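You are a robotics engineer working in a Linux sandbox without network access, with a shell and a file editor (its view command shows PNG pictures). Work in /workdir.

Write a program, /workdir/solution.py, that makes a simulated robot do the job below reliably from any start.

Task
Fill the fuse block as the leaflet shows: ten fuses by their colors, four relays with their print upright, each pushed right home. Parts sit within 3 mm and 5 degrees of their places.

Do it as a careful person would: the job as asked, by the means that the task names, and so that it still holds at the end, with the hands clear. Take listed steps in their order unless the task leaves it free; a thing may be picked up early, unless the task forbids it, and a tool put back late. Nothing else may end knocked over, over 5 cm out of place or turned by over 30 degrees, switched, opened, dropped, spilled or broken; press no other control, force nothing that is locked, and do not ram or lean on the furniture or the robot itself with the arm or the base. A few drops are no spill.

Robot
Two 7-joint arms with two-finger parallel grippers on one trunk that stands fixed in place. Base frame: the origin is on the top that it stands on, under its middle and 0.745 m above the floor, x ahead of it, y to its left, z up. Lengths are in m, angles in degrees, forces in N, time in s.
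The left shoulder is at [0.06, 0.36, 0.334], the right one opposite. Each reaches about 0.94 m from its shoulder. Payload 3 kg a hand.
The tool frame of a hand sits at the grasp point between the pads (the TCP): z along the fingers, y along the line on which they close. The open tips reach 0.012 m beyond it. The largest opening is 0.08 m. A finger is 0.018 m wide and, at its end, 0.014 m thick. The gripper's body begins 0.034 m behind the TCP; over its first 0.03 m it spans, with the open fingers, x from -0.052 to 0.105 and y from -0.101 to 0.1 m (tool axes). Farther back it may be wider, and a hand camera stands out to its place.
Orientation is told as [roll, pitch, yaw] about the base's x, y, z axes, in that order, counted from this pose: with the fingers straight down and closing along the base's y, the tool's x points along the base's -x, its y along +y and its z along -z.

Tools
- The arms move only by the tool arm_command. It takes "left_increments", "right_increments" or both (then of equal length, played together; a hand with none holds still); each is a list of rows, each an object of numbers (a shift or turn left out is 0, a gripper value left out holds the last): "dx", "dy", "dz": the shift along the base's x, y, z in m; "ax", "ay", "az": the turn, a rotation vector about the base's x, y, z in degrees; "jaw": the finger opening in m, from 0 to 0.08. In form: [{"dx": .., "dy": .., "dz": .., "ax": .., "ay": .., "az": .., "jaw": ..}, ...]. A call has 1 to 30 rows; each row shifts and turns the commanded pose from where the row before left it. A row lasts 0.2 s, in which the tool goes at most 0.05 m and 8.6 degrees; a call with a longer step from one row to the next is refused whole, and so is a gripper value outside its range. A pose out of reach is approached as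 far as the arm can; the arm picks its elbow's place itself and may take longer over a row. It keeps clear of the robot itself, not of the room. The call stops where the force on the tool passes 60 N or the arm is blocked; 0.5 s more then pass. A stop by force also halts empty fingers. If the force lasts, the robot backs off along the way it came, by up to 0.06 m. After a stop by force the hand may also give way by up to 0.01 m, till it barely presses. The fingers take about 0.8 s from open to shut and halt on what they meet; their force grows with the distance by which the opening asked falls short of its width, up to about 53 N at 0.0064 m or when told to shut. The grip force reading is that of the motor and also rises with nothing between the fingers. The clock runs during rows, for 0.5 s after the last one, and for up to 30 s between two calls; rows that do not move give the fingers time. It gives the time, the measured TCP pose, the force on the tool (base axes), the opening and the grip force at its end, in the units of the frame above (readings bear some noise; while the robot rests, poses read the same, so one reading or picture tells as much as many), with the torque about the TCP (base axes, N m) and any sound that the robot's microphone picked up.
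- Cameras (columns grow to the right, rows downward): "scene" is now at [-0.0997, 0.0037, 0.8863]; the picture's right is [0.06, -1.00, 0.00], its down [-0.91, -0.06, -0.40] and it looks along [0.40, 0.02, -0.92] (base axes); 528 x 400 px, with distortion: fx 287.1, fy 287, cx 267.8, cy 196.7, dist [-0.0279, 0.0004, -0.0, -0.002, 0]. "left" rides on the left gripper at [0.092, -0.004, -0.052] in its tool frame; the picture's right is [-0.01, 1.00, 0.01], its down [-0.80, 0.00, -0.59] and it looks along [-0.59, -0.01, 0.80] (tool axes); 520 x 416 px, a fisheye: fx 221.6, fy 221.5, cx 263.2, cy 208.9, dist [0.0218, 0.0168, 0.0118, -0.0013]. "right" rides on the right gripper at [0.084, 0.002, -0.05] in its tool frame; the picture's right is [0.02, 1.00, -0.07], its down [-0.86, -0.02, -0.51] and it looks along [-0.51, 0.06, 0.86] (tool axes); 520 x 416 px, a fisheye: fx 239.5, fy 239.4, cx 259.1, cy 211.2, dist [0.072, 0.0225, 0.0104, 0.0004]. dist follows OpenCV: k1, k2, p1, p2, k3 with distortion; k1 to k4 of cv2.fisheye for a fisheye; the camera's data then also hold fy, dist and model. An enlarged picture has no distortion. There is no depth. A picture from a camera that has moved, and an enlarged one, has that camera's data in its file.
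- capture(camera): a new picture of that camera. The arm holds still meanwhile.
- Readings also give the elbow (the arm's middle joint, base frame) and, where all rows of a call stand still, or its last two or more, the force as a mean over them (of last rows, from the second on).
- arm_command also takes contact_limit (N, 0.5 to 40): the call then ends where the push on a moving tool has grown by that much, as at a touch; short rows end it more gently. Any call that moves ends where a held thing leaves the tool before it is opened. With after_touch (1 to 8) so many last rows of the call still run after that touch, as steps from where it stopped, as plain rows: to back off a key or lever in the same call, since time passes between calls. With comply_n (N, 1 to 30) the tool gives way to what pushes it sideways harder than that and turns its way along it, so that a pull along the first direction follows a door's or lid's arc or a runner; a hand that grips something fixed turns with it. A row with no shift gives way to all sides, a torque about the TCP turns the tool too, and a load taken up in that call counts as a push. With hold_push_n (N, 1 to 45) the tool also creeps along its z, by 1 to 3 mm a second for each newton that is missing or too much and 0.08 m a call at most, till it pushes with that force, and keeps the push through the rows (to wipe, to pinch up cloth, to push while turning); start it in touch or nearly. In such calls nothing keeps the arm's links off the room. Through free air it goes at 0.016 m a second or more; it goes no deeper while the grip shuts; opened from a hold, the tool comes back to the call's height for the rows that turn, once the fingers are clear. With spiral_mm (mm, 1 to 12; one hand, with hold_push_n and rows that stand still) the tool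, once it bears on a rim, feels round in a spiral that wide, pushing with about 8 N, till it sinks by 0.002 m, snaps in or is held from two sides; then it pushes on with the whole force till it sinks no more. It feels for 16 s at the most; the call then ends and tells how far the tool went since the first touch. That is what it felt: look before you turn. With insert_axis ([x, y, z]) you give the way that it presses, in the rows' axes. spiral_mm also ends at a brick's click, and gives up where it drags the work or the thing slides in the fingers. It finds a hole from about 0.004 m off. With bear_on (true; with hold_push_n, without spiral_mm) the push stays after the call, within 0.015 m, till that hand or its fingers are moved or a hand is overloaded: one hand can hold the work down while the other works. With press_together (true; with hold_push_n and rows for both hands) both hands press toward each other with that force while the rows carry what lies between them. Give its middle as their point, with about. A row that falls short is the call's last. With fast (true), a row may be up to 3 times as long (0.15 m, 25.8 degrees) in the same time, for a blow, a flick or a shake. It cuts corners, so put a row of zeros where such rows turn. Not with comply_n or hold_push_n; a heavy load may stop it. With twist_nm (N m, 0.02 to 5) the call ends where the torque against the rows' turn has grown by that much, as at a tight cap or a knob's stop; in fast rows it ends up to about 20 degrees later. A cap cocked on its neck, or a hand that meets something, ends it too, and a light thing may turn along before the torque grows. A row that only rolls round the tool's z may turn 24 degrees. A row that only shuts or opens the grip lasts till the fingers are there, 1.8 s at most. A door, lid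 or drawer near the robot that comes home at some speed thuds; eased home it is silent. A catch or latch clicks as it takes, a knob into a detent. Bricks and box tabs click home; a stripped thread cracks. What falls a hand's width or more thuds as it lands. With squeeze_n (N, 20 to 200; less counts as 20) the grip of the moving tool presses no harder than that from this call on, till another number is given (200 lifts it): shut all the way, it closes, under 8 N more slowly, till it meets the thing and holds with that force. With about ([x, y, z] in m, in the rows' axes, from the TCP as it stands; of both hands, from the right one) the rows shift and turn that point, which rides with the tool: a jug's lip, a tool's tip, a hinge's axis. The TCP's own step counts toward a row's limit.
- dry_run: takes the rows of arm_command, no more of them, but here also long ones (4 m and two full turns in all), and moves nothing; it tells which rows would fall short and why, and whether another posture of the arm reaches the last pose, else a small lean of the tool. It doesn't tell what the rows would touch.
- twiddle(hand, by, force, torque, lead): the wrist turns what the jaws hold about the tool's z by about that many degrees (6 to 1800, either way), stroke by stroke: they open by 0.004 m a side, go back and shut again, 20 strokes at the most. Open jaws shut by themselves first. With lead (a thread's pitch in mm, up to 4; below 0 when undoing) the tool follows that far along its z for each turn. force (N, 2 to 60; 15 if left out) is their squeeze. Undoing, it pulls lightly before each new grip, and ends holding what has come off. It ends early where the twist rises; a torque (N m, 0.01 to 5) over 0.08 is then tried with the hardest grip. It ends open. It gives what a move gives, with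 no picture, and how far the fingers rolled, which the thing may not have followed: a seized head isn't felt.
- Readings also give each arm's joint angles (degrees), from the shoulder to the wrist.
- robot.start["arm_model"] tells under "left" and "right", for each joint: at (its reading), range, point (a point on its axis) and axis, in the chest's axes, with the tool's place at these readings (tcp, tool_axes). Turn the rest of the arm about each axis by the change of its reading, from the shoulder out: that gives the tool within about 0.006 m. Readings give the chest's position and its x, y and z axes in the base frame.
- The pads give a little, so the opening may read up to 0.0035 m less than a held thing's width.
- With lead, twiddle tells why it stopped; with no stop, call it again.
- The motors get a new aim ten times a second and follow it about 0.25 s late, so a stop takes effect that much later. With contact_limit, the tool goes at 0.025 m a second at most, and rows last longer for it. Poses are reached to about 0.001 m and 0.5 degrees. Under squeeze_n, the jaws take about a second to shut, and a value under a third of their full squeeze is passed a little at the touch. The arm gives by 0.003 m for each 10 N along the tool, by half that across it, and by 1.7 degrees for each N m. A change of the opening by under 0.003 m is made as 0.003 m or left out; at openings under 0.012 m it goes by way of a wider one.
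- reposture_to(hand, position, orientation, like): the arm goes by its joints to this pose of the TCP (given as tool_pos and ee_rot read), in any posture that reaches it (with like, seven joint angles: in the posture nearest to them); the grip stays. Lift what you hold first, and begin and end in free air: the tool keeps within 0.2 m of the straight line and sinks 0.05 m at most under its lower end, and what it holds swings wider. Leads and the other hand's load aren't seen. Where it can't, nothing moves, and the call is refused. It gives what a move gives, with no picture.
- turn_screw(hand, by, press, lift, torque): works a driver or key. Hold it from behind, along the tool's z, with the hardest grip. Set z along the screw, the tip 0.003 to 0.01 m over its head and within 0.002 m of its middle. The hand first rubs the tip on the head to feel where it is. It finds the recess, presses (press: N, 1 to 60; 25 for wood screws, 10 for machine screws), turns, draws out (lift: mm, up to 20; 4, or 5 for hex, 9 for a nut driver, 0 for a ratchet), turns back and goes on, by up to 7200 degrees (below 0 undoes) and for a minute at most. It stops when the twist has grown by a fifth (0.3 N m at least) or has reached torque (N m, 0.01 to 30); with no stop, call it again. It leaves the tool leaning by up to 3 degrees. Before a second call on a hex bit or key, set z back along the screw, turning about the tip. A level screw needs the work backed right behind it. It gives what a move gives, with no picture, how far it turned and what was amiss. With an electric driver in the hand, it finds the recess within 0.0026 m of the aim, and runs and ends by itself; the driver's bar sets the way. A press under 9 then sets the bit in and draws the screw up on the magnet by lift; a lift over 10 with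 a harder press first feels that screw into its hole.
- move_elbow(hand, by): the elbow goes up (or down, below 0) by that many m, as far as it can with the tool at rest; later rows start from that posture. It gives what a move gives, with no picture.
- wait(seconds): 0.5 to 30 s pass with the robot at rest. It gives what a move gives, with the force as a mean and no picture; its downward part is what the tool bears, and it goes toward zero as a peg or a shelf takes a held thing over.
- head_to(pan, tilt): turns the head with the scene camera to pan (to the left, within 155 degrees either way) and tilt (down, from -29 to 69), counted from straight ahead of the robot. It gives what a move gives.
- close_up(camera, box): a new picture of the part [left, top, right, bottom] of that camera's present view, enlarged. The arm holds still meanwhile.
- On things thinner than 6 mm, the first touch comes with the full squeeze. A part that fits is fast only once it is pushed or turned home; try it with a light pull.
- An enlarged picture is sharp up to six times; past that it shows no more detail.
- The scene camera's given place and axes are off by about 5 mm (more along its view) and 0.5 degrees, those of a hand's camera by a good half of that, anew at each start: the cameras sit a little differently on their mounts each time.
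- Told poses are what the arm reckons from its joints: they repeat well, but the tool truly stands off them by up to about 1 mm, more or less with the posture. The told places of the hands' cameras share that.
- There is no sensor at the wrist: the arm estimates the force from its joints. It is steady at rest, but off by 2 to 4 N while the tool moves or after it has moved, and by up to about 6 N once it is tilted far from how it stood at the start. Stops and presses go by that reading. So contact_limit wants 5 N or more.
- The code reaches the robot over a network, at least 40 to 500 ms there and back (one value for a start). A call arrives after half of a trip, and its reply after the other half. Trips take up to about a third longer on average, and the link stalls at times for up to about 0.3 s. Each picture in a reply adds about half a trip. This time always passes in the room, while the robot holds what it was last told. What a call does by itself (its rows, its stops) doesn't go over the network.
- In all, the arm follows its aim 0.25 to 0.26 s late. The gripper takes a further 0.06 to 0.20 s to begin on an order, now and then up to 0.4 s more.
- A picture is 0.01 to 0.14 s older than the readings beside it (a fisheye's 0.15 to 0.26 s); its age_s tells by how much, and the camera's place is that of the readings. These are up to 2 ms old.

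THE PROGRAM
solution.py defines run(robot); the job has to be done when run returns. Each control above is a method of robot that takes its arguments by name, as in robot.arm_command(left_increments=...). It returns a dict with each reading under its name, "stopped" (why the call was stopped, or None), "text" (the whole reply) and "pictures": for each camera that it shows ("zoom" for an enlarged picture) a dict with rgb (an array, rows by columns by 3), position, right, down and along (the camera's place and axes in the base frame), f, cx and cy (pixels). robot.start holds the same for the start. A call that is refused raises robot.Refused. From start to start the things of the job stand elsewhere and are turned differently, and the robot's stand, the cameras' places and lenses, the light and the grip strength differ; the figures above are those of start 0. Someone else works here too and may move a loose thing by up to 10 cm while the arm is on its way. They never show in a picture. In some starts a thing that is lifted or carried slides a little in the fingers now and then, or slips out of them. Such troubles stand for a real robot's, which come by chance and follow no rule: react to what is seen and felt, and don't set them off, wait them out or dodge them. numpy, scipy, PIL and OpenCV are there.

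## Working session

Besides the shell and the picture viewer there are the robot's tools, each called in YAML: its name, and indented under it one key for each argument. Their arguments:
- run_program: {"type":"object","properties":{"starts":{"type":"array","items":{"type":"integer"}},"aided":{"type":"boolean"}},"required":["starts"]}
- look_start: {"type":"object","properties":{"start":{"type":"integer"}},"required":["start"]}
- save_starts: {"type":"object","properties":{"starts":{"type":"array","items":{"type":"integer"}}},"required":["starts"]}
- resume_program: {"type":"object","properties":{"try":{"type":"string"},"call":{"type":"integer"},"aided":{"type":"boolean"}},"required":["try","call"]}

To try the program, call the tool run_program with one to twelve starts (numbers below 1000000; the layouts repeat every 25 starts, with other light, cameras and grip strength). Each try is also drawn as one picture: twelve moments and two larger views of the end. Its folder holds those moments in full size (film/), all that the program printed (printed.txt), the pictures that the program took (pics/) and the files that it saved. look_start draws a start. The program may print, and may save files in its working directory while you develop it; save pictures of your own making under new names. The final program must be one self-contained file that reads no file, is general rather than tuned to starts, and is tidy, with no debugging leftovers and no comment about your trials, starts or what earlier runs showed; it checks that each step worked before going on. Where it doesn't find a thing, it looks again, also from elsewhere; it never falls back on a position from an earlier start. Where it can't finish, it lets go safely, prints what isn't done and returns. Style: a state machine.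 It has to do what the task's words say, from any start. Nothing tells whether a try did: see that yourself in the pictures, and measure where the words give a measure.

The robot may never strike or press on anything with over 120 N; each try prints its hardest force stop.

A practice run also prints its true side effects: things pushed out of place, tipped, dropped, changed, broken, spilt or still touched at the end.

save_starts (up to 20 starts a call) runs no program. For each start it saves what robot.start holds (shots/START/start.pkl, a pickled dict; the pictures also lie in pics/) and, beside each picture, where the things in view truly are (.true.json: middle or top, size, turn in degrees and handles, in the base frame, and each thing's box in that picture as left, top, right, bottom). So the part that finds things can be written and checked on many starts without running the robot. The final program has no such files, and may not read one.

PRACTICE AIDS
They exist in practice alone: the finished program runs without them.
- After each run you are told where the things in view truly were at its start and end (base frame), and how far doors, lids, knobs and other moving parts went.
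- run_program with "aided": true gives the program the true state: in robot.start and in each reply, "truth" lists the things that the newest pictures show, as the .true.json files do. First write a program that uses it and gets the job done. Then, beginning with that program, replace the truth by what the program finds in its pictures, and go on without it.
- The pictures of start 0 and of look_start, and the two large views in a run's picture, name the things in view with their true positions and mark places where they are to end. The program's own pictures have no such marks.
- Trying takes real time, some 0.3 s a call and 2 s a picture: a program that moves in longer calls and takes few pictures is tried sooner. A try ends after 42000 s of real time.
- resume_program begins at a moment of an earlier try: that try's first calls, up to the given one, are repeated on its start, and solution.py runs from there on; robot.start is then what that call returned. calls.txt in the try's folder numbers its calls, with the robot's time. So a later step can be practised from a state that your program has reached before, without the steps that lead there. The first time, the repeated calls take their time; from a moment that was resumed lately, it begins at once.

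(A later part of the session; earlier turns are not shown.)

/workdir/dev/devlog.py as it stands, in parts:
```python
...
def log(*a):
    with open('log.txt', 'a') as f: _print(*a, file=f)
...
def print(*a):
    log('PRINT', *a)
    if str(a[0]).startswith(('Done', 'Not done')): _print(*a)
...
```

run_program:
  starts: [4004,4011,4016,4018,4019,4020,4023,4002]
  aided: false

```text
start 4004: the program ran to its end; ended at 2183 s after 1282 calls; force stops 0; side effects: none; picture: runs/054_start4004/film.png
truly, at the start (base frame, m): maxi fuse middle [0.166, 0.147, -0.004], turned -129.0 degrees; maxi fuse middle [0.11, 0.088, -0.004], turned -166.0 degrees; maxi fuse middle [0.079, 0.075, -0.004], turned -177.0 degrees; maxi fuse middle [0.322, 0.113, 0.015], turned -169.0 degrees; maxi fuse middle [0.145, -0.059, -0.004], turned 7.0 degrees; maxi fuse middle [0.38, 0.23, -0.004], turned 116.0 degrees; maxi fuse middle [0.4, 0.203, -0.004], turned -78.0 degrees; maxi fuse middle [0.433, 0.153, -0.004], turned -179.0 degrees; maxi fuse middle [0.256, 0.1, 0.015], turned -169.0 degrees; maxi fuse middle [0.327, 0.088, 0.015], turned 6.0 degrees; cube relay middle [0.181, -0.218, 0.006], turned 125.0 degrees; cube relay middle [0.226, -0.341, 0.018], turned -3.0 degrees; cube relay middle [0.347, -0.253, 0.006], turned -130.0 degrees; cube relay middle [0.381, -0.352, 0.006], turned -54.0 degrees; leaflet middle [0.514, -0.088, 0.121], turned -85.0 degrees; leaflet middle [0.567, 0.557, 0.121], turned -86.0 degrees
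truly, at the end (base frame, m): maxi fuse middle [0.274, -0.074, 0.037], turned -176.0 degrees; maxi fuse middle [0.28, -0.164, 0.038], turned -176.0 degrees; maxi fuse middle [0.269, -0.006, 0.038], turned 4.0 degrees; maxi fuse middle [0.272, -0.051, 0.038], turned -176.0 degrees; maxi fuse middle [0.277, -0.119, 0.037], turned 4.0 degrees; maxi fuse middle [0.267, 0.016, 0.037], turned -176.0 degrees; maxi fuse middle [0.278, -0.141, 0.037], turned 4.0 degrees; maxi fuse middle [0.275, -0.096, 0.038], turned -176.0 degrees; maxi fuse middle [0.281, -0.186, 0.038], turned -176.0 degrees; maxi fuse middle [0.27, -0.029, 0.038], turned 4.0 degrees; cube relay middle [0.335, -0.11, 0.04], turned 4.0 degrees; cube relay middle [0.327, 0.005, 0.041], turned 4.0 degrees; cube relay middle [0.339, -0.167, 0.041], turned 4.0 degrees; cube relay middle [0.331, -0.052, 0.04], turned 4.0 degrees; water outlet middle [0.37, 0.516, 0.016], turned -133.0 degrees; carrier gasket middle [0.347, 0.678, -0.004], turned -34.0 degrees
Done: all fuses and relays are right home.

start 4011: the program ran to its end; ended at 4282 s after 2402 calls; force stops 0; side effects: cube relay0 on the floor; picture: runs/054_start4011/film.png
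truly, at the start (base frame, m): maxi fuse middle [0.303, 0.098, 0.013], turned 167.0 degrees; maxi fuse middle [0.249, 0.14, 0.013], turned 163.0 degrees; maxi fuse middle [0.256, 0.163, 0.013], turned 163.0 degrees; maxi fuse middle [0.425, -0.12, -0.004], turned -132.0 degrees; maxi fuse middle [0.253, 0.005, -0.004], turned 45.0 degrees; maxi fuse middle [0.536, 0.023, -0.004], turned -39.0 degrees; maxi fuse middle [0.474, -0.009, -0.004], turned 114.0 degrees; maxi fuse middle [0.242, 0.116, 0.013], turned 163.0 degrees; maxi fuse middle [0.397, 0.044, -0.004], turned -172.0 degrees; maxi fuse middle [0.411, -0.042, -0.004], turned -134.0 degrees; cube relay middle [0.173, -0.303, 0.005], turned -112.0 degrees; cube relay middle [0.414, -0.362, 0.005], turned 63.0 degrees; cube relay middle [0.388, -0.44, 0.005], turned 161.0 degrees; leaflet middle [0.567, -0.283, 0.128], turned -98.0 degrees; outlet nut middle [0.449, 0.234, -0.003], turned -143.0 degrees; outlet nut middle [0.487, 0.299, -0.003], turned -111.0 degrees
truly, at the end (base frame, m): maxi fuse middle [0.26, -0.221, 0.035], turned -6.0 degrees; maxi fuse middle [0.275, -0.072, 0.035], turned 174.0 degrees; maxi fuse middle [0.269, -0.136, 0.035], turned -6.0 degrees; maxi fuse middle [0.271, -0.115, 0.035], turned 174.0 degrees; maxi fuse middle [0.264, -0.179, 0.035], turned 174.0 degrees; maxi fuse middle [0.277, -0.051, 0.035], turned -6.0 degrees; maxi fuse middle [0.458, 0.097, -0.004], turned 150.0 degrees; maxi fuse middle [0.242, 0.116, 0.013], turned 163.0 degrees; maxi fuse middle [0.397, 0.044, -0.004], turned -172.0 degrees; maxi fuse middle [0.411, -0.042, -0.004], turned -134.0 degrees; cube relay middle [0.321, -0.18, 0.038], turned -6.0 degrees; cube relay middle [0.393, -0.69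, -0.735], turned 39.0 degrees; cube relay middle [0.315, -0.234, 0.038], turned -6.0 degrees; cube relay middle [0.326, -0.125, 0.038], turned -6.0 degrees; scrap dish middle [0.357, 0.64, 0.006], turned -51.0 degrees; carrier gasket middle [0.51, 0.684, -0.005], turned -50.0 degrees
Not done: relay 1 from the left; relay 2 from the left; relay 3 from the left; relay 4 from the left; fuse 2 from the left; fuse 5 from the left; fuse 9 from the left; fuse 4 from the left; fuse 7 from the left; fuse 1 from the left; fuse 8 from the left; fuse 6 from the left; fuse 3 from the left; fuse 10 from the left

start 4016: the program ran to its end; ended at 2636 s after 1478 calls; force stops 1, the hardest at 60 N; side effects: none; picture: runs/054_start4016/film.png
truly, at the start (base frame, m): 
truly, at the end (base frame, m): maxi fuse middle [0.306, -0.027, 0.04], turned -177.0 degrees; maxi fuse middle [0.315, -0.176, 0.04], turned -177.0 degrees; maxi fuse middle [0.31, -0.091, 0.04], turned -177.0 degrees; maxi fuse middle [0.309, -0.07, 0.04], turned -177.0 degrees; maxi fuse middle [0.312, -0.133, 0.04], turned -177.0 degrees; maxi fuse middle [0.313, -0.155, 0.04], turned -177.0 degrees; maxi fuse middle [0.305, -0.006, 0.04], turned -177.0 degrees; maxi fuse middle [0.311, -0.112, 0.04], turned 3.0 degrees; maxi fuse middle [0.307, -0.049, 0.04], turned -177.0 degrees; maxi fuse middle [0.316, -0.197, 0.041], turned -177.0 degrees; cube relay middle [0.368, -0.125, 0.043], turned 4.0 degrees; cube relay middle [0.361, -0.017, 0.043], turned 3.0 degrees; cube relay middle [0.131, -0.08, 0.015], turned 30.0 degrees; cube relay middle [0.365, -0.071, 0.043], turned 3.0 degrees; scrap dish middle [0.255, 0.733, 0.012], turned -102.0 degrees; carrier gasket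 middle [0.385, 0.7, 0.001], turned -34.0 degrees
Not done: relay 4 from the left

start 4018: the program ran to its end; ended at 2004 s after 1245 calls; force stops 0; side effects: none; picture: runs/054_start4018/film.png
truly, at the start (base frame, m): maxi fuse middle [0.205, 0.061, 0.018], turned 43.0 degrees; maxi fuse middle [0.237, 0.125, 0.018], turned 47.0 degrees; maxi fuse middle [0.17, 0.098, 0.018], turned 43.0 degrees; maxi fuse middle [0.196, -0.006, -0.001], turned 163.0 degrees; maxi fuse middle [0.365, 0.139, -0.001], turned -30.0 degrees; maxi fuse middle [0.446, -0.003, -0.001], turned -118.0 degrees; maxi fuse middle [0.254, 0.106, 0.018], turned -132.0 degrees; maxi fuse middle [0.188, 0.079, 0.018], turned -137.0 degrees; maxi fuse middle [0.381, 0.034, -0.001], turned 164.0 degrees; cube relay middle [0.234, -0.323, 0.021], turned -81.0 degrees; cube relay middle [0.191, -0.425, 0.009], turned -8.0 degrees; cube relay middle [0.497, -0.346, 0.009], turned 62.0 degrees; cube relay middle [0.392, -0.367, 0.009], turned -170.0 degrees; outlet nut middle [0.469, 0.242, 0.0], turned -105.0 degrees; relay holder middle [0.269, -0.346, 0.004], turned -81.0 degrees; leaflet middle [0.611, -0.062, 0.126], turned -90.0 degrees
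truly, at the end (base frame, m): maxi fuse middle [0.294, -0.058, 0.04], turned 3.0 degrees; maxi fuse middle [0.302, -0.214, 0.041], turned -177.0 degrees; maxi fuse middle [0.298, -0.125, 0.04], turned 3.0 degrees; maxi fuse middle [0.297, -0.102, 0.04], turned 3.0 degrees; maxi fuse middle [0.299, -0.17, 0.04], turned -177.0 degrees; maxi fuse middle [0.293, -0.035, 0.04], turned 3.0 degrees; maxi fuse middle [0.301, -0.192, 0.04], turned -177.0 degrees; maxi fuse middle [0.299, -0.147, 0.04], turned -177.0 degrees; maxi fuse middle [0.303, -0.237, 0.04], turned 3.0 degrees; maxi fuse middle [0.295, -0.08, 0.04], turned -177.0 degrees; cube relay middle [0.358, -0.162, 0.043], turned 3.0 degrees; cube relay middle [0.361, -0.219, 0.043], turned 2.0 degrees; cube relay middle [0.353, -0.048, 0.043], turned 3.0 degrees; cube relay middle [0.356, -0.105, 0.043], turned 3.0 degrees; scrap dish middle [0.251, 0.695, 0.01], turned -75.0 degrees; carrier gasket middle [0.42, 0.731, -0.002], turned -131.0 degrees
Done: all fuses and relays are right home.

start 4019: the program ran to its end; ended at 2519 s after 1462 calls; force stops 0; side effects: none; picture: runs/054_start4019/film.png
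truly, at the start (base frame, m): maxi fuse middle [0.141, 0.119, -0.004], turned 44.0 degrees; maxi fuse middle [0.315, 0.131, 0.013], turned 18.0 degrees; maxi fuse middle [0.265, 0.073, 0.013], turned -168.0 degrees; maxi fuse middle [0.183, -0.049, -0.004], turned 7.0 degrees; maxi fuse middle [0.322, -0.012, -0.004], turned 118.0 degrees; maxi fuse middle [0.325, 0.086, 0.013], turned -168.0 degrees; maxi fuse middle [0.42, 0.12, -0.004], turned -70.0 degrees; maxi fuse middle [0.26, 0.096, 0.013], turned 12.0 degrees; maxi fuse middle [0.401, 0.027, -0.004], turned 170.0 degrees; maxi fuse middle [0.335, 0.041, 0.013], turned -164.0 degrees; cube relay middle [0.248, -0.229, 0.005], turned -73.0 degrees; cube relay middle [0.227, -0.442, 0.005], turned -142.0 degrees; cube relay middle [0.416, -0.294, 0.005], turned -102.0 degrees; cube relay middle [0.369, -0.472, 0.005], turned -179.0 degrees; leaflet middle [0.584, -0.142, 0.115], turned -72.0 degrees; relay holder middle [0.353, -0.37, 0.001], turned -95.0 degrees
truly, at the end (base frame, m): maxi fuse middle [0.324, -0.221, 0.034], turned -173.0 degrees; maxi fuse middle [0.315, -0.14, 0.034], turned -173.0 degrees; maxi fuse middle [0.307, -0.079, 0.034], turned -173.0 degrees; maxi fuse middle [0.319, -0.181, 0.034], turned 7.0 degrees; maxi fuse middle [0.312, -0.12, 0.034], turned -173.0 degrees; maxi fuse middle [0.305, -0.058, 0.034], turned -173.0 degrees; maxi fuse middle [0.322, -0.201, 0.034], turned -173.0 degrees; maxi fuse middle [0.317, -0.16, 0.034], turned 7.0 degrees; maxi fuse middle [0.309, -0.099, 0.034], turned -173.0 degrees; maxi fuse middle [0.327, -0.242, 0.035], turned -173.0 degrees; cube relay middle [0.372, -0.169, 0.037], turned 7.0 degrees; cube relay middle [0.36, -0.066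, 0.037], turned 7.0 degrees; cube relay middle [0.379, -0.221, 0.037], turned 7.0 degrees; cube relay middle [0.366, -0.118, 0.037], turned 7.0 degrees; carrier gasket middle [0.394, 0.711, -0.004], turned -97.0 degrees; water outlet middle [0.395, 0.46, 0.016], turned -125.0 degrees
Done: all fuses and relays are right home.

start 4020: the program ran to its end; ended at 1949 s after 1177 calls; force stops 0; side effects: none; picture: runs/054_start4020/film.png
truly, at the start (base frame, m): maxi fuse middle [0.297, 0.072, 0.012], turned 173.0 degrees; maxi fuse middle [0.182, -0.016, -0.005], turned 98.0 degrees; maxi fuse middle [0.291, 0.024, 0.012], turned 173.0 degrees; maxi fuse middle [0.289, 0.0, 0.012], turned 173.0 degrees; maxi fuse middle [0.134, -0.159, -0.005], turned 107.0 degrees; maxi fuse middle [0.483, 0.036, -0.005], turned 19.0 degrees; maxi fuse middle [0.347, 0.142, -0.005], turned 67.0 degrees; maxi fuse middle [0.432, 0.04, -0.005], turned -1.0 degrees; maxi fuse middle [0.4, -0.05, -0.005], turned 64.0 degrees; maxi fuse middle [0.416, -0.085, -0.002], turned 33.0 degrees; cube relay middle [0.216, -0.25, 0.004], turned -149.0 degrees; cube relay middle [0.207, -0.426, 0.004], turned -106.0 degrees; cube relay middle [0.404, -0.371, 0.004], turned -9.0 degrees; cube relay middle [0.382, -0.454, 0.004], turned 74.0 degrees; leaflet middle [0.567, -0.274, 0.115], turned -100.0 degrees; outlet nut middle [0.461, 0.15, -0.004], turned -53.0 degrees
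truly, at the end (base frame, m): maxi fuse middle [0.299, -0.191, 0.034], turned 179.0 degrees; maxi fuse middle [0.297, -0.277, 0.034], turned 179.0 degrees; maxi fuse middle [0.301, -0.126, 0.034], turned 179.0 degrees; maxi fuse middle [0.3, -0.169, 0.034], turned 179.0 degrees; maxi fuse middle [0.298, -0.234, 0.034], turned 179.0 degrees; maxi fuse middle [0.301, -0.104, 0.034], turned -1.0 degrees; maxi fuse middle [0.298, -0.255, 0.034], turned 179.0 degrees; maxi fuse middle [0.299, -0.212, 0.035], turned 179.0 degrees; maxi fuse middle [0.297, -0.298, 0.035], turned 179.0 degrees; maxi fuse middle [0.3, -0.147, 0.034], turned 179.0 degrees; cube relay middle [0.355, -0.23, 0.037], turned -1.0 degrees; cube relay middle [0.358, -0.12, 0.037], turned -1.0 degrees; cube relay middle [0.354, -0.285, 0.037], turned -2.0 degrees; cube relay middle [0.356, -0.175, 0.037], turned -1.0 degrees; scrap dish middle [0.311, 0.65, 0.006], turned -94.0 degrees; relay holder middle [0.303, -0.424, -0.001], turned -95.0 degrees
Done: all fuses and relays are right home.

start 4023: the program ran to its end; ended at 1692 s after 1124 calls; force stops 1, the hardest at 60 N; side effects: none; picture: runs/054_start4023/film.png
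truly, at the start (base frame, m): maxi fuse middle [0.242, 0.148, -0.005], turned 33.0 degrees; maxi fuse middle [0.13, 0.057, -0.005], turned -111.0 degrees; maxi fuse middle [0.212, 0.001, -0.005], turned 40.0 degrees; maxi fuse middle [0.363, -0.028, 0.013], turned -3.0 degrees; maxi fuse middle [0.233, -0.156, -0.005], turned 58.0 degrees; maxi fuse middle [0.301, 0.0, 0.013], turned 176.0 degrees; maxi fuse middle [0.402, 0.154, -0.005], turned 58.0 degrees; maxi fuse middle [0.483, -0.013, -0.005], turned 179.0 degrees; maxi fuse middle [0.365, -0.004, 0.013], turned 176.0 degrees; maxi fuse middle [0.37, 0.068, 0.013], turned 176.0 degrees; cube relay middle [0.292, -0.345, 0.004], turned 112.0 degrees; cube relay middle [0.28, -0.454, 0.016], turned 161.0 degrees; cube relay middle [0.448, -0.388, 0.004], turned -159.0 degrees; cube relay middle [0.503, -0.418, 0.004], turned -89.0 degrees; leaflet middle [0.618, -0.158, 0.124], turned -96.0 degrees; outlet nut middle [0.487, 0.169, -0.004], turned -83.0 degrees
truly, at the end (base frame, m): maxi fuse middle [0.306, -0.181, 0.034], turned 178.0 degrees; maxi fuse middle [0.302, -0.266, 0.034], turned 178.0 degrees; maxi fuse middle [0.309, -0.118, 0.034], turned -2.0 degrees; maxi fuse middle [0.307, -0.16, 0.034], turned -2.0 degrees; maxi fuse middle [0.304, -0.224, 0.034], turned 178.0 degrees; maxi fuse middle [0.309, -0.096, 0.034], turned 178.0 degrees; maxi fuse middle [0.303, -0.245, 0.034], turned 178.0 degrees; maxi fuse middle [0.305, -0.202, 0.034], turned 178.0 degrees; maxi fuse middle [0.308, -0.139, 0.034], turned 178.0 degrees; maxi fuse middle [0.301, -0.287, 0.034], turned 178.0 degrees; cube relay middle [0.36, -0.221, 0.037], turned -3.0 degrees; cube relay middle [0.358, -0.275, 0.037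], turned -3.0 degrees; cube relay middle [0.365, -0.113, 0.037], turned -3.0 degrees; cube relay middle [0.362, -0.167, 0.037], turned -2.0 degrees; scrap dish middle [0.333, 0.638, 0.007], turned -41.0 degrees; relay holder middle [0.315, -0.44, 0.0], turned -110.0 degrees
Done: all fuses and relays are right home.

start 4002: the program ran to its end; ended at 1946 s after 1158 calls; force stops 1, the hardest at 107 N; side effects: none; picture: runs/054_start4002/film.png
truly, at the start (base frame, m): maxi fuse middle [0.287, -0.148, -0.004], turned 98.0 degrees; maxi fuse middle [0.116, -0.196, -0.004], turned 150.0 degrees; maxi fuse middle [0.185, -0.287, -0.004], turned 69.0 degrees; maxi fuse middle [0.226, -0.227, -0.004], turned 12.0 degrees; maxi fuse middle [0.183, -0.416, -0.004], turned -26.0 degrees; maxi fuse middle [0.343, -0.203, -0.004], turned 28.0 degrees; maxi fuse middle [0.365, -0.326, 0.013], turned -179.0 degrees; maxi fuse middle [0.364, -0.279, 0.013], turned 1.0 degrees; maxi fuse middle [0.364, -0.303, 0.013], turned 1.0 degrees; maxi fuse middle [0.365, -0.35, 0.013], turned -179.0 degrees; cube relay middle [0.204, -0.62, 0.005], turned 18.0 degrees; cube relay middle [0.125, -0.672, 0.005], turned -45.0 degrees; cube relay middle [0.198, -0.565, 0.005], turned -86.0 degrees; cube relay middle [0.366, -0.788, 0.016], turned -176.0 degrees; leaflet middle [0.64, 0.117, 0.127], turned -91.0 degrees; outlet nut middle [0.455, -0.101, -0.003], turned -43.0 degrees
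truly, at the end (base frame, m): maxi fuse middle [0.296, -0.423, 0.034], turned 179.0 degrees; maxi fuse middle [0.293, -0.569, 0.034], turned 179.0 degrees; maxi fuse middle [0.295, -0.486, 0.034], turned 179.0 degrees; maxi fuse middle [0.294, -0.528, 0.034], turned 179.0 degrees; maxi fuse middle [0.295, -0.465, 0.034], turned 179.0 degrees; maxi fuse middle [0.293, -0.549, 0.034], turned 179.0 degrees; maxi fuse middle [0.296, -0.403, 0.034], turned -1.0 degrees; maxi fuse middle [0.294, -0.507, 0.034], turned 179.0 degrees; maxi fuse middle [0.295, -0.444, 0.034], turned -1.0 degrees; maxi fuse middle [0.293, -0.59, 0.034], turned -1.0 degrees; cube relay middle [0.349, -0.524, 0.037], turned -1.0 degrees; cube relay middle [0.351, -0.418, 0.037], turned -1.0 degrees; cube relay middle [0.348, -0.577, 0.037], turned -1.0 degrees; cube relay middle [0.35, -0.471, 0.037], turned -1.0 degrees; relay holder middle [0.343, -0.757, 0.0], turned -101.0 degrees; leaflet middle [0.559, -0.463, 0.127], turned -92.0 degrees
Done: all fuses and relays are right home.
```

```bash
cd /workdir; for s in 4011 4016; do echo == $s; awk '/^   #/{n=$1} /^(PLAN|PRINT)/{print n, $0}' runs/054_start$s/log.txt | sed 's/ from the left//; s/\[0. 0. 0.\]//' | cut -c1-150 | head -42; done; grep -n -B12 -A4 "107" runs/054_start4002/log.txt | grep -B12 -A4 "107 N\|force.*107" | cut -c1-260
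```

```text
== 4011
#160 PLAN relay 3 early pinch left 5.9 [ 0.14  -0.205  0.005] [0.026 0.097 0.   ]
#185 PLAN relay 1  wipe right 26.9 [ 0.175 -0.298  0.004] [ 0.013 -0.048  0.   ]
#200 PLAN relay 1  pinch right 22.2 [ 0.184 -0.333  0.004] [-0.  -0.1  0. ]
#220 PLAN relay 1  pinch right 7.8 [ 0.187 -0.437  0.004] [ 0.026 -0.097  0.   ]
#419 PLAN relay 1  move right 4.4 [ 0.411 -0.367  0.004] 
#640 PLAN relay 1  fit left 0.3 [0.47  0.083 0.003] 
#903 PLAN relay 1  move left 2.7 [0.408 0.135 0.014] 
#1139 PLAN relay 1  move right 2.7 [0.47  0.104 0.014] 
#1426 PLAN relay 1  move left 2.8 [0.41  0.133 0.015] 
#1437 PRINT PICK: the relay has left the fingers
#1656 PLAN relay 2  fit right 1.1 [ 0.393 -0.442  0.004] 
#1713 PLAN relay 3  fit right 4.1 [ 0.158 -0.112  0.004] 
#1783 PLAN relay 4  fit right 0.6 [0.39  0.204 0.004] 
#1846 PLAN fuse 2  fit right 0.8 [0.248 0.14  0.019] 
#1874 PLAN fuse 5  fit right 1.3 [0.255 0.163 0.019] 
#1901 PLAN fuse 9  fit left 1.6 [0.303 0.098 0.019] 
#1933 PLAN fuse 4  move right 4.0 [ 0.421 -0.116 -0.005] 
#2151 PLAN fuse 4  fit right 0.7 [ 0.409  0.134 -0.005] 
#2188 PLAN fuse 7  fit right 2.1 [ 0.257  0.001 -0.005] 
#2250 PLAN fuse 1  fit left 2.2 [ 0.532  0.019 -0.006] 
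#2286 PLAN fuse 8  move left 4.1 [ 0.48  -0.007 -0.005] 
#2399 PRINT Not done: relay 1; relay 2 from the left; relay 3 from the left; relay 4 from the left; fuse 2 from the left; fuse 5 from the left; fuse 9
== 4016
#199 PLAN fuse 7 early pinch right 5.7 [0.323 0.04  0.001] [0.099 0.013 0.   ]
#222 PLAN relay 1  pinch right 7.2 [ 0.214 -0.391  0.01 ] [ 0.097 -0.026  0.   ]
#243 PLAN relay 1  fit right 2.8 [ 0.309 -0.42   0.009] 
#304 PLAN relay 2  fit right 0.8 [ 0.426 -0.349  0.009] 
#366 PLAN relay 3  move right 6.5 [ 0.184 -0.264  0.01 ] 
#396 PLAN relay 3  fit left 0.6 [ 0.201 -0.07   0.01 ] 
#451 PLAN relay 4  fit right 0.2 [ 0.495 -0.314  0.01 ] 
#494 PLAN relay 4  move left 2.9 [ 0.191 -0.062  0.019] 
#525 PLAN relay 4  move left 2.9 [ 0.189 -0.061  0.02 ] 
#556 PLAN relay 4  move left 2.9 [ 0.191 -0.062  0.02 ] 
#587 PLAN relay 4  move left 2.9 [ 0.19 -0.06  0.02] 
#618 PLAN relay 4  move left 2.9 [ 0.19  -0.061  0.02 ] 
#649 PLAN relay 4  move left 2.9 [ 0.19  -0.061  0.019] 
#680 PLAN relay 4  move left 2.9 [ 0.191 -0.061  0.02 ] 
#712 PLAN relay 4  move left 2.9 [ 0.2   -0.123  0.02 ] 
#745 PLAN relay 4  move left 2.9 [ 0.14  -0.081  0.02 ] 
#778 PLAN relay 4  move left 2.9 [ 0.199 -0.121  0.021] 
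#811 PLAN relay 4  move left 3.0 [ 0.2  -0.13  0.02] 
#843 PLAN relay 4  move left 2.9 [ 0.201 -0.071  0.02 ] 
#875 PLAN relay 4  move left 3.1 [ 0.201 -0.122  0.02 ] 
#907 PLAN relay 4  move left 2.9 [ 0.201 -0.071  0.02 ] 
#938 PLAN relay 4  move left 2.9 [ 0.19 -0.06  0.02] 
#970 PLAN fuse 2  pinch right 2.8 [0.333 0.241 0.001] [ 0.043 -0.025  0.   ]
#992 PLAN fuse 2  fit right 0.9 [0.376 0.216 0.001] 
#1027 PLAN fuse 5  fit left 0.4 [0.343 0.1   0.023] 
#1046 PLAN fuse 9  move right 4.3 [0.125 0.121 0.001] 
#1080 PLAN fuse 9  fit right 1.0 [0.181 0.109 0.001] 
#1116 PLAN fuse 4  move left 3.2 [0.146 0.004 0.001] 
#1143 PLAN fuse 4  fit right 0.9 [0.19 0.06 0.  ] 
#1208 PLAN fuse 7  fit right 0.8 [0.422 0.053 0.002] 
#1244 PLAN fuse 1  fit right 0.8 [0.461 0.164 0.   ] 
#1280 PLAN fuse 8  fit left 1.0 [0.276 0.114 0.024] 
#1299 PLAN fuse 6  fit right 0.9 [0.332 0.171 0.024] 
#1344 PLAN fuse 3  fit right 0.6 [0.339 0.124 0.024] 
#1393 PLAN fuse 10  move left 3.4 [ 0.462 -0.029  0.   ] 
#1421 PLAN fuse 10  fit right 0.8 [0.43  0.178 0.001] 
#1478 PRINT Not done: relay 4
733-   #542 dry every row is in reach
734-   #543 919.5 arm_c r [0.3492, -0.5233, 0.1241] [0.0, 0.1, -1.0] 0.0 [1.3, 1.6, 0.5] [-33, -9, 4, 168, 1, 21, -29]  
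735-   #544 920.5 arm_c r [0.3492, -0.5235, 0.1043] [0.0, 0.1, -1.0] 0.0 [1.4, 1.0, 1.2] [-33, -4, 4, 168, 1, 16, -29]  
736-   #545 923.6 arm_c r [0.35, -0.5238, 0.0725] [0.0, 0.1, -1.0] 0.0 [2.7, 0.9, 1.1] [-33, 3, 3, 167, -1, 9, -27]  stopped in row 11 (right hand): TOUCH; the commanded pose now lies on the row's line, as far along as the tool got
737-TOP 6.4
738-   #546 924.9 arm_c r [0.35, -0.524, 0.0724] [-0.1, 0.1, -1.0] 0.0 [1.2, 1.3, 6.3] [-33, 3, 3, 167, -1, 9, -27]  
739-   #547 926.1 arm_c r [0.35, -0.5239, 0.0724] [-0.1, 0.1, -1.0] 0.0 [0.6, 0.6, 11.7] [-33, 3, 3, 167, -2, 9, -26]  
740-   #548 927.4 arm_c r [0.3499, -0.5241, 0.0721] [-0.1, -0.1, -1.0] 0.0 [1.2, 2.6, 16.8] [-33, 3, 3, 167, -1, 9, -27]  
741-   #549 928.7 arm_c r [0.3497, -0.524, 0.0718] [-0.1, -0.2, -1.0] 0.0 [1.3, 1.7, 19.9] [-33, 3, 3, 167, -1, 9, -27]  
742-   #550 930.0 arm_c r [0.3497, -0.524, 0.0714] [-0.2, -0.1, -1.0] 0.0 [0.2, 2.4, 25.6] [-33, 3, 3, 167, -2, 8, -27]  
743-   #551 931.4 arm_c r [0.3499, -0.524, 0.0711] [-0.2, -0.1, -1.0] 0.0 [-1.1, 3.0, 30.4] [-33, 3, 3, 167, -2, 8, -26]  
744-   #552 932.6 arm_c r [0.3497, -0.5239, 0.0707] [-0.2, -0.3, -1.0] 0.0 [0.6, 3.3, 33.9] [-33, 3, 3, 167, -1, 8, -27]  
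745:   #553 933.6 arm_c r [0.3494, -0.5243, 0.0667] [-0.1, -0.1, -1.2] 0.0 [2.4, 1.9, 5.2] [-33, 4, 3, 167, -2, 8, -26]  heard: snap | stopped in row 2 (right hand): the force on the tool passed its limit at 107 N 
746-   #554 934.5 arm_c r [0.3494, -0.5243, 0.0667] [-0.1, -0.1, -1.1] 0.0 [2.3, 1.2, 1.1] [-33, 4, 3, 167, -2, 7, -26]  
747-   #555 936.1 arm_c r [0.3496, -0.5235, 0.1236] [-0.2, -0.1, -1.1] 0.0 [2.2, 0.8, 0.4] [-32, -9, 3, 168, 1, 20, -29]  
748-== CHOOSE relay 3 from the left
749-PLAN relay 4 from the left  move right 6.6 [ 0.199 -0.569  0.004] [0. 0. 0.]
```

```bash
cd /workdir; seg(){ awk -v a=$2 -v b=$3 '/^   #/{n=substr($1,2)+0} n>=a&&n<=b' runs/$1/log.txt; }; seg 054_start4011 220 260 | grep -v "close_up\|repos" | cut -c1-190; echo ...; seg 054_start4011 260 1440 | grep -E "^(==|STUDY relay)" | cut -c1-110 | awk '/^==/{printf "%s ",$2; next} {print ""; print}' | grep -v "^$" | head -70
```

```text
STUDY relay [ 0.1871 -0.4366  0.0044] [0.35 0.94 0.  ] score 0.59 hue 156 sat 0.01 True 3
== CHOOSE relay 1 from the left
PLAN relay 1 from the left  pinch right 7.8 [ 0.187 -0.437  0.004] [ 0.026 -0.097  0.   ]
== DRAG relay 1 from the left
   #222 dry every row is in reach
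   #223 485.5 arm_c r [0.1904, -0.4428, 0.1299] [0.0, 53.9, -9.4] 0.0502 [0.7, -1.4, 3.4] [-27, -4, 6, 165, -9, 73, -4]  
CONFIRM 0.50 0.48 [0.3 0.  0. ]
   #225 487.3 arm_c r [0.1915, -0.4427, 0.0624] [0.0, 54.1, -9.4] 0.0502 [-0.6, -1.5, 2.7] [-27, 11, 5, 162, -13, 60, 0]  
   #226 490.4 arm_c r [0.1913, -0.4428, 0.0168] [0.0, 54.0, -9.4] 0.0502 [-0.4, 0.2, 2.7] [-29, 22, 5, 159, -16, 53, 3]  
   #227 492.4 arm_c r [0.1913, -0.4428, 0.0169] [0.1, 54.0, -9.4] 0.0371 [-0.4, 0.1, 2.8] [-29, 22, 5, 159, -16, 53, 3]  
   #228 498.3 arm_c r [0.2171, -0.5394, 0.0195] [0.2, 53.9, -9.4] 0.0351 [0.9, 1.0, 3.1] [-33, 25, -2, 148, -23, 59, -4]  
   #229 499.6 arm_c r [0.2172, -0.5392, 0.0194] [0.1, 53.9, -9.4] 0.0502 [0.9, 1.0, 3.4] [-33, 25, -2, 148, -23, 59, -4]  heard: thud
   #230 501.5 arm_c r [0.2176, -0.5394, 0.0137] [0.1, 53.9, -9.4] 0.0502 [0.6, -0.3, 3.2] [-33, 26, -2, 148, -23, 58, -3]  
   #231 503.0 arm_c r [0.2173, -0.5391, 0.0694] [0.1, 53.8, -9.4] 0.0502 [-0.8, -0.9, 2.5] [-32, 15, -1, 151, -21, 65, -6]  
   #232 506.5 arm_c r [0.2174, -0.5392, 0.0695] [0.1, 53.9, -9.4] 0.0 [-1.0, -1.1, 2.6] [-32, 15, -1, 151, -21, 66, -6]  
   #233 508.2 arm_c r [0.2169, -0.5388, 0.1299] [0.1, 53.8, -9.3] 0.0 [-1.4, -1.6, 3.0] [-32, 3, -1, 153, -20, 75, -9]  
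   #234 509.2 arm_c r [0.2312, -0.5548, 0.1301] [0.2, 54.0, -9.4] 0.0 [0.7, 0.0, 2.0] [-32, 6, -2, 149, -20, 76, -10]  
STUDY relay [ 0.2096 -0.5309  0.0073] [0.05 0.06 1.  ] score 0.26 hue 41 sat 0.35 False 3
== SURVEY relay 1 from the left
...
SURVEY 
STUDY relay [ 0.3892 -0.4425  0.0288] [ 0.92 -0.33  0.21] score 0.36 hue -138 sat 0.25 False 3
SURVEY 
STUDY relay [ 0.3929 -0.4421  0.0041] [ 0.94 -0.33  0.  ] score 0.61 hue -139 sat 0.60 False 3
SURVEY CHOOSE PICK LAY 
STUDY relay [0.47   0.0832 0.0033] [ 0.87 -0.49  0.  ] score 0.48 hue 149 sat 0.01 False 3
SURVEY SURVEY 
STUDY relay [ 0.3869 -0.4427  0.0378] [ 0.91 -0.35  0.21] score 0.29 hue -144 sat 0.22 False 3
STUDY relay [ 0.39   -0.4424  0.0262] [ 0.91 -0.33  0.23] score 0.36 hue -138 sat 0.26 False 3
SURVEY 
STUDY relay [ 0.5011 -0.2582  0.0535] [-0.19 -0.03  0.98] score 0.32 hue 178 sat 0.09 False 3
SURVEY 
STUDY relay [ 0.3907 -0.4457  0.0162] [ 0.91 -0.35  0.23] score 0.41 hue -140 sat 0.59 False 3
CHOOSE PICK HAND_OVER INSERT LAY 
STUDY relay [0.4083 0.1349 0.0149] [0. 0. 1.] score 0.67 hue 72 sat 0.01 True 3
SURVEY SURVEY 
STUDY relay [ 0.3897 -0.4419  0.0265] [ 0.91 -0.34  0.23] score 0.35 hue -138 sat 0.27 False 3
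STUDY relay [ 0.3884 -0.4438  0.0268] [ 0.9  -0.32  0.29] score 0.34 hue -139 sat 0.20 False 3
SURVEY 
STUDY relay [0.4083 0.1346 0.0144] [0. 0. 1.] score 0.71 hue 90 sat 0.01 True 3
STUDY relay [ 0.1582 -0.1123  0.0044] [ 0.91 -0.42  0.  ] score 0.59 hue 23 sat 0.45 True 3
SURVEY 
STUDY relay [0.4083 0.1348 0.0143] [ 0. -0.  1.] score 0.72 hue 106 sat 0.01 True 3
CHOOSE PICK LAY 
STUDY relay [0.4699 0.1038 0.0144] [-0. -0.  1.] score 0.70 hue -155 sat 0.02 True 3
SURVEY 
STUDY relay [ 0.3934 -0.4444  0.0085] [ 0.9  -0.36  0.25] score 0.45 hue -139 sat 0.60 False 3
SURVEY 
STUDY relay [ 0.3893 -0.4422  0.0276] [ 0.91 -0.35  0.21] score 0.37 hue -138 sat 0.27 False 3
STUDY relay [ 0.3917 -0.4457  0.0142] [ 0.9  -0.32  0.3 ] score 0.42 hue -140 sat 0.59 False 3
SURVEY 
STUDY relay [ 0.3901 -0.4453  0.0179] [ 0.89 -0.38  0.23] score 0.36 hue -140 sat 0.59 False 3
SURVEY 
STUDY relay [ 0.3926 -0.4419  0.0041] [ 0.95 -0.32  0.  ] score 0.65 hue -139 sat 0.60 False 3
CHOOSE PICK LAY 
STUDY relay [0.4096 0.1333 0.0146] [0. 0. 1.] score 0.70 hue -151 sat 0.02 True 3
SURVEY SURVEY 
STUDY relay [ 0.3864 -0.444   0.0475] [-0.12  0.2   0.97] score 0.27 hue 56 sat 0.11 False 3
STUDY relay [ 0.3919 -0.4456  0.0127] [ 0.9  -0.34  0.27] score 0.40 hue -140 sat 0.59 False 3
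STUDY relay [ 0.5614 -0.5564  0.0116] [-0.6  -0.23  0.77] score 0.23 hue 23 sat 0.13 False 3
SURVEY 
STUDY relay [0.4107 0.1347 0.0368] [0.14 0.14 0.98] score 0.32 hue 47 sat 0.29 False 3
STUDY relay [ 0.1582 -0.1123  0.0041] [ 0.9  -0.43  0.  ] score 0.60 hue 23 sat 0.44 True 3
SURVEY CHOOSE PICK RECOVER SURVEY 
```

```bash
cd /workdir; seg(){ awk -v a=$2 -v b=$3 '/^   #/{n=substr($1,2)+0} n>=a&&n<=b' runs/$1/log.txt; }; seg 054_start4016 451 526 | grep -E "^(==|STUDY|  GRIP.*\*|CONF)|close_up" | cut -c1-130
```

```text
== CHOOSE relay 3 from the left
== PICK relay 4 from the left
   #455 close_up right [172, 112, 324, 263] wall 965 cpu 167
CONFIRM 0.56 0.53 [-0.  -0.3  0. ]
   #460 close_up right [156, 202, 330, 365] wall 972 cpu 167
  GRIP 0.67 [-0.8 -0.2 -1. ] [-0.2 -0.5  0. ] *
== HAND_OVER relay 4 from the left
   #466 close_up left [190, 148, 352, 310] wall 985 cpu 167
   #467 close_up right [155, 205, 329, 367] wall 985 cpu 167
  GRIP 0.63 [ 1.8 -0.4 -0.9] [0.7 0.  0.6] *
== INSERT relay 4 from the left
== LAY relay 4 from the left
   #490 close_up right [181, 129, 327, 275] wall 1057 cpu 184
   #492 close_up right [182, 130, 326, 275] wall 1059 cpu 184
   #494 close_up right [195, 143, 313, 261] wall 1063 cpu 185
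STUDY relay [ 0.1912 -0.0619  0.019 ] [0. 0. 1.] score 0.60 hue 83 sat 0.01 True 3
== CHOOSE relay 4 from the left
== PICK relay 4 from the left
   #501 close_up left [177, 91, 366, 279] wall 1074 cpu 185
CONFIRM 0.66 0.37 [-1.1 -0.6  0. ]
   #506 close_up left [168, 184, 371, 379] wall 1083 cpu 185
  GRIP 0.63 [ 0.5  1.2 -2.6] [ 0.3  0.8 -0.2] *
== LAY relay 4 from the left
   #521 close_up right [182, 131, 326, 275] wall 1130 cpu 197
   #523 close_up right [173, 122, 335, 284] wall 1132 cpu 197
   #525 close_up right [182, 130, 326, 274] wall 1134 cpu 197
STUDY relay [ 0.189  -0.0611  0.02  ] [-0. -0.  1.] score 0.64 hue 65 sat 0.01 True 3
== CHOOSE relay 4 from the left
== PICK relay 4 from the left
```

```bash
cd /workdir; cat > dev/snaps.py <<'E'
import glob,re,sys,numpy as np
rows=[]
for d in sorted(sum((glob.glob(f'/workdir/runs/{a}*') for a in sys.argv[1:]),[])):
    st='';prev=None
    for l in open(d+'/log.txt'):
        if l.startswith('=='): st=l.split()[1:3]
        m=re.match(r'\s+#(\d+) \S+ (\S+) (\w) (\[.*?\]) (\[.*?\]) (\S+) (\[.*?\]) (\[.*?\])(.*)',l)
        if not m: continue
        cur=(eval(m[4]),eval(m[7]),eval(m[8])); s=re.search(r'limit at (\d+)',m[9])
        if 'snap' in m[9]: rows.append((st[0],st[1],prev[1][2],(prev[0][2]-cur[0][2])*1e3,cur[1][2],int(s[1]) if s else 0,cur[2][3]))
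        if s: print(d[-13:],m[1],st,'snap' in m[9],s[1],'before',prev[1],'drop %.1f'%((prev[0][2]-cur[0][2])*1e3),cur[2])
        prev=cur
for a in ('INSERT','PRESS'):
  for k in ('fuse','relay'):
    x=np.array([r[2:] for r in rows if r[:2]==(a,k)])
    if len(x): print(a,k,len(x),'before',np.percentile(x[:,0],[0,10,50,90,100]).round(),'drop',np.percentile(x[:,1],[0,10,50,90,100]).round(1),'after',np.percentile(x[:,2],[0,10,50,90,100]).round(),'j4>160',(x[:,4]>160).sum())
E
python dev/snaps.py 043 044 054; cat dev/x_snap.py; cat runs/039*/printed.txt runs/042*/printed.txt | cut -c1-200 | head -40
```

```text
043_start1014 647 ['HAND_OVER', 'fuse'] False 80 before [-0.5, -0.7, 2.0] drop -12.6 [31, 23, -3, 150, 118, 102, -175]
043_start1014 648 ['RECOVER', 'fuse'] False 78 before [0.2, 2.8, 3.2] drop -7.7 [26, 26, -5, 151, 111, 110, -177]
043_start1024 219 ['PRESS', 'relay'] True 60 before [-1.7, -0.2, 32.9] drop 3.7 [47, 15, -1, 145, 0, 18, 48]
043_start1024 574 ['PRESS', 'relay'] True 60 before [-0.3, 1.6, 37.1] drop 3.4 [49, 29, 8, 120, -7, 29, -28]
044_start2021 312 ['PRESS', 'relay'] False 60 before [-1.4, 0.9, 0.8] drop 37.2 [45, 9, -4, 157, 3, 13, 32]
054_start4002 553 ['PRESS', 'relay'] True 107 before [0.6, 3.3, 33.9] drop 4.0 [-33, 4, 3, 167, -2, 8, -26]
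054_start4016 955 ['LAY', 'relay'] False 60 before [-0.8, -0.5, -0.9] drop 34.3 [75, 22, 4, 145, -6, 12, -155]
054_start4023 924 ['PRESS', 'fuse'] True 60 before [1.3, 2.9, 31.1] drop 3.9 [65, 39, 2, 103, -3, 36, -22]
INSERT fuse 108 before [-3.  0. 14. 18. 19.] drop [ 0.7  1.4  2.2 11.1 12.3] after [-0.  1. 14. 19. 22.] j4>160 21
INSERT relay 32 before [-2.  1. 14. 18. 20.] drop [ 0.2  1.   2.2  8.9 11.1] after [-0.  2. 13. 17. 20.] j4>160 3
PRESS fuse 72 before [ 2. 16. 22. 32. 39.] drop [ 0.9  1.6  2.5  4.3 36.3] after [ 1. 12. 20. 27. 34.] j4>160 2
PRESS relay 42 before [14. 20. 25. 33. 37.] drop [1.3 1.7 3.  4.2 4.5] after [ 1. 14. 22. 28. 30.] j4>160 6

import re
def run(robot):
    b=B(robot); o=robot.start
    h=min(('left','right'),key=lambda h:o[h+'_tool_pos'][2])
    def cmd(rows,**k): return b.call('arm_command',**{h+'_increments':rows},**k)
    def F(): return np.array(b.last[h+'_ft_force'])
    def P(): return np.array(b.last[h+'_tool_pos'])
    aim=[P()]
    def go(d,n=1,still=2,**k):
        o=cmd([dict(dx=d[0]/n,dy=d[1]/n,dz=d[2]/n)]*n+[{}]*still,**k)
        aim[0]=P() if o['stopped'] else aim[0]+d
        return o
    def to(p,**k): return go(p-aim[0],max(1,int(np.ceil(np.linalg.norm(p-aim[0])/0.005))),**k)
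    def push(tag,dz=2):
        load=np.zeros(3); tr=[]
        for i in range(26):
            o=go(np.r_[0.2*load[:2],-dz]*1e-3); load=F()-[-2,-1,0]; tr.append('%.1f/%.0f'%(P()[2]*1e3,load[2]))
            if o['stopped'] or 'snap' in o['text'] or load[2]>50 or P()[2]<0.05: break
        log(tag,'snap' in o['text'],'PEAK',re.findall(r'limit at (\d+)',o['text']),' '.join(tr),b.last[h+'_finger_force'])
        to(P())
    def jaw(w,s=200): cmd([dict(jaw=w),{}],squeeze_n=s)
    def pull():
        jaw(0.04); to(home); jaw(0); tr=[]
        for i in range(14):
            go(np.array([0,0,.003])); tr.append('%.1f/%.0f'%(P()[2]*1e3,F()[2]))
            if P()[2]>home[2]+.008: break
        log('    pull',' '.join(tr)); to(home+[0,0,.012]); to(home+[0,0,.006])
    push('first'); home=P()+[0,0,.001]
    for s in (200,200,200,200,20,20,26,26,32,32,40,40):
        pull(); jaw(0,s); push('squeeze %d'%s)
    for k in range(5):
        pull(); to(home+[0,0,.001]); to(P()); jaw(.04); to(home+[0,0,.03]); jaw(0); to(home+[0,0,.017]); push('tips'); to(home+[0,0,.03])
```

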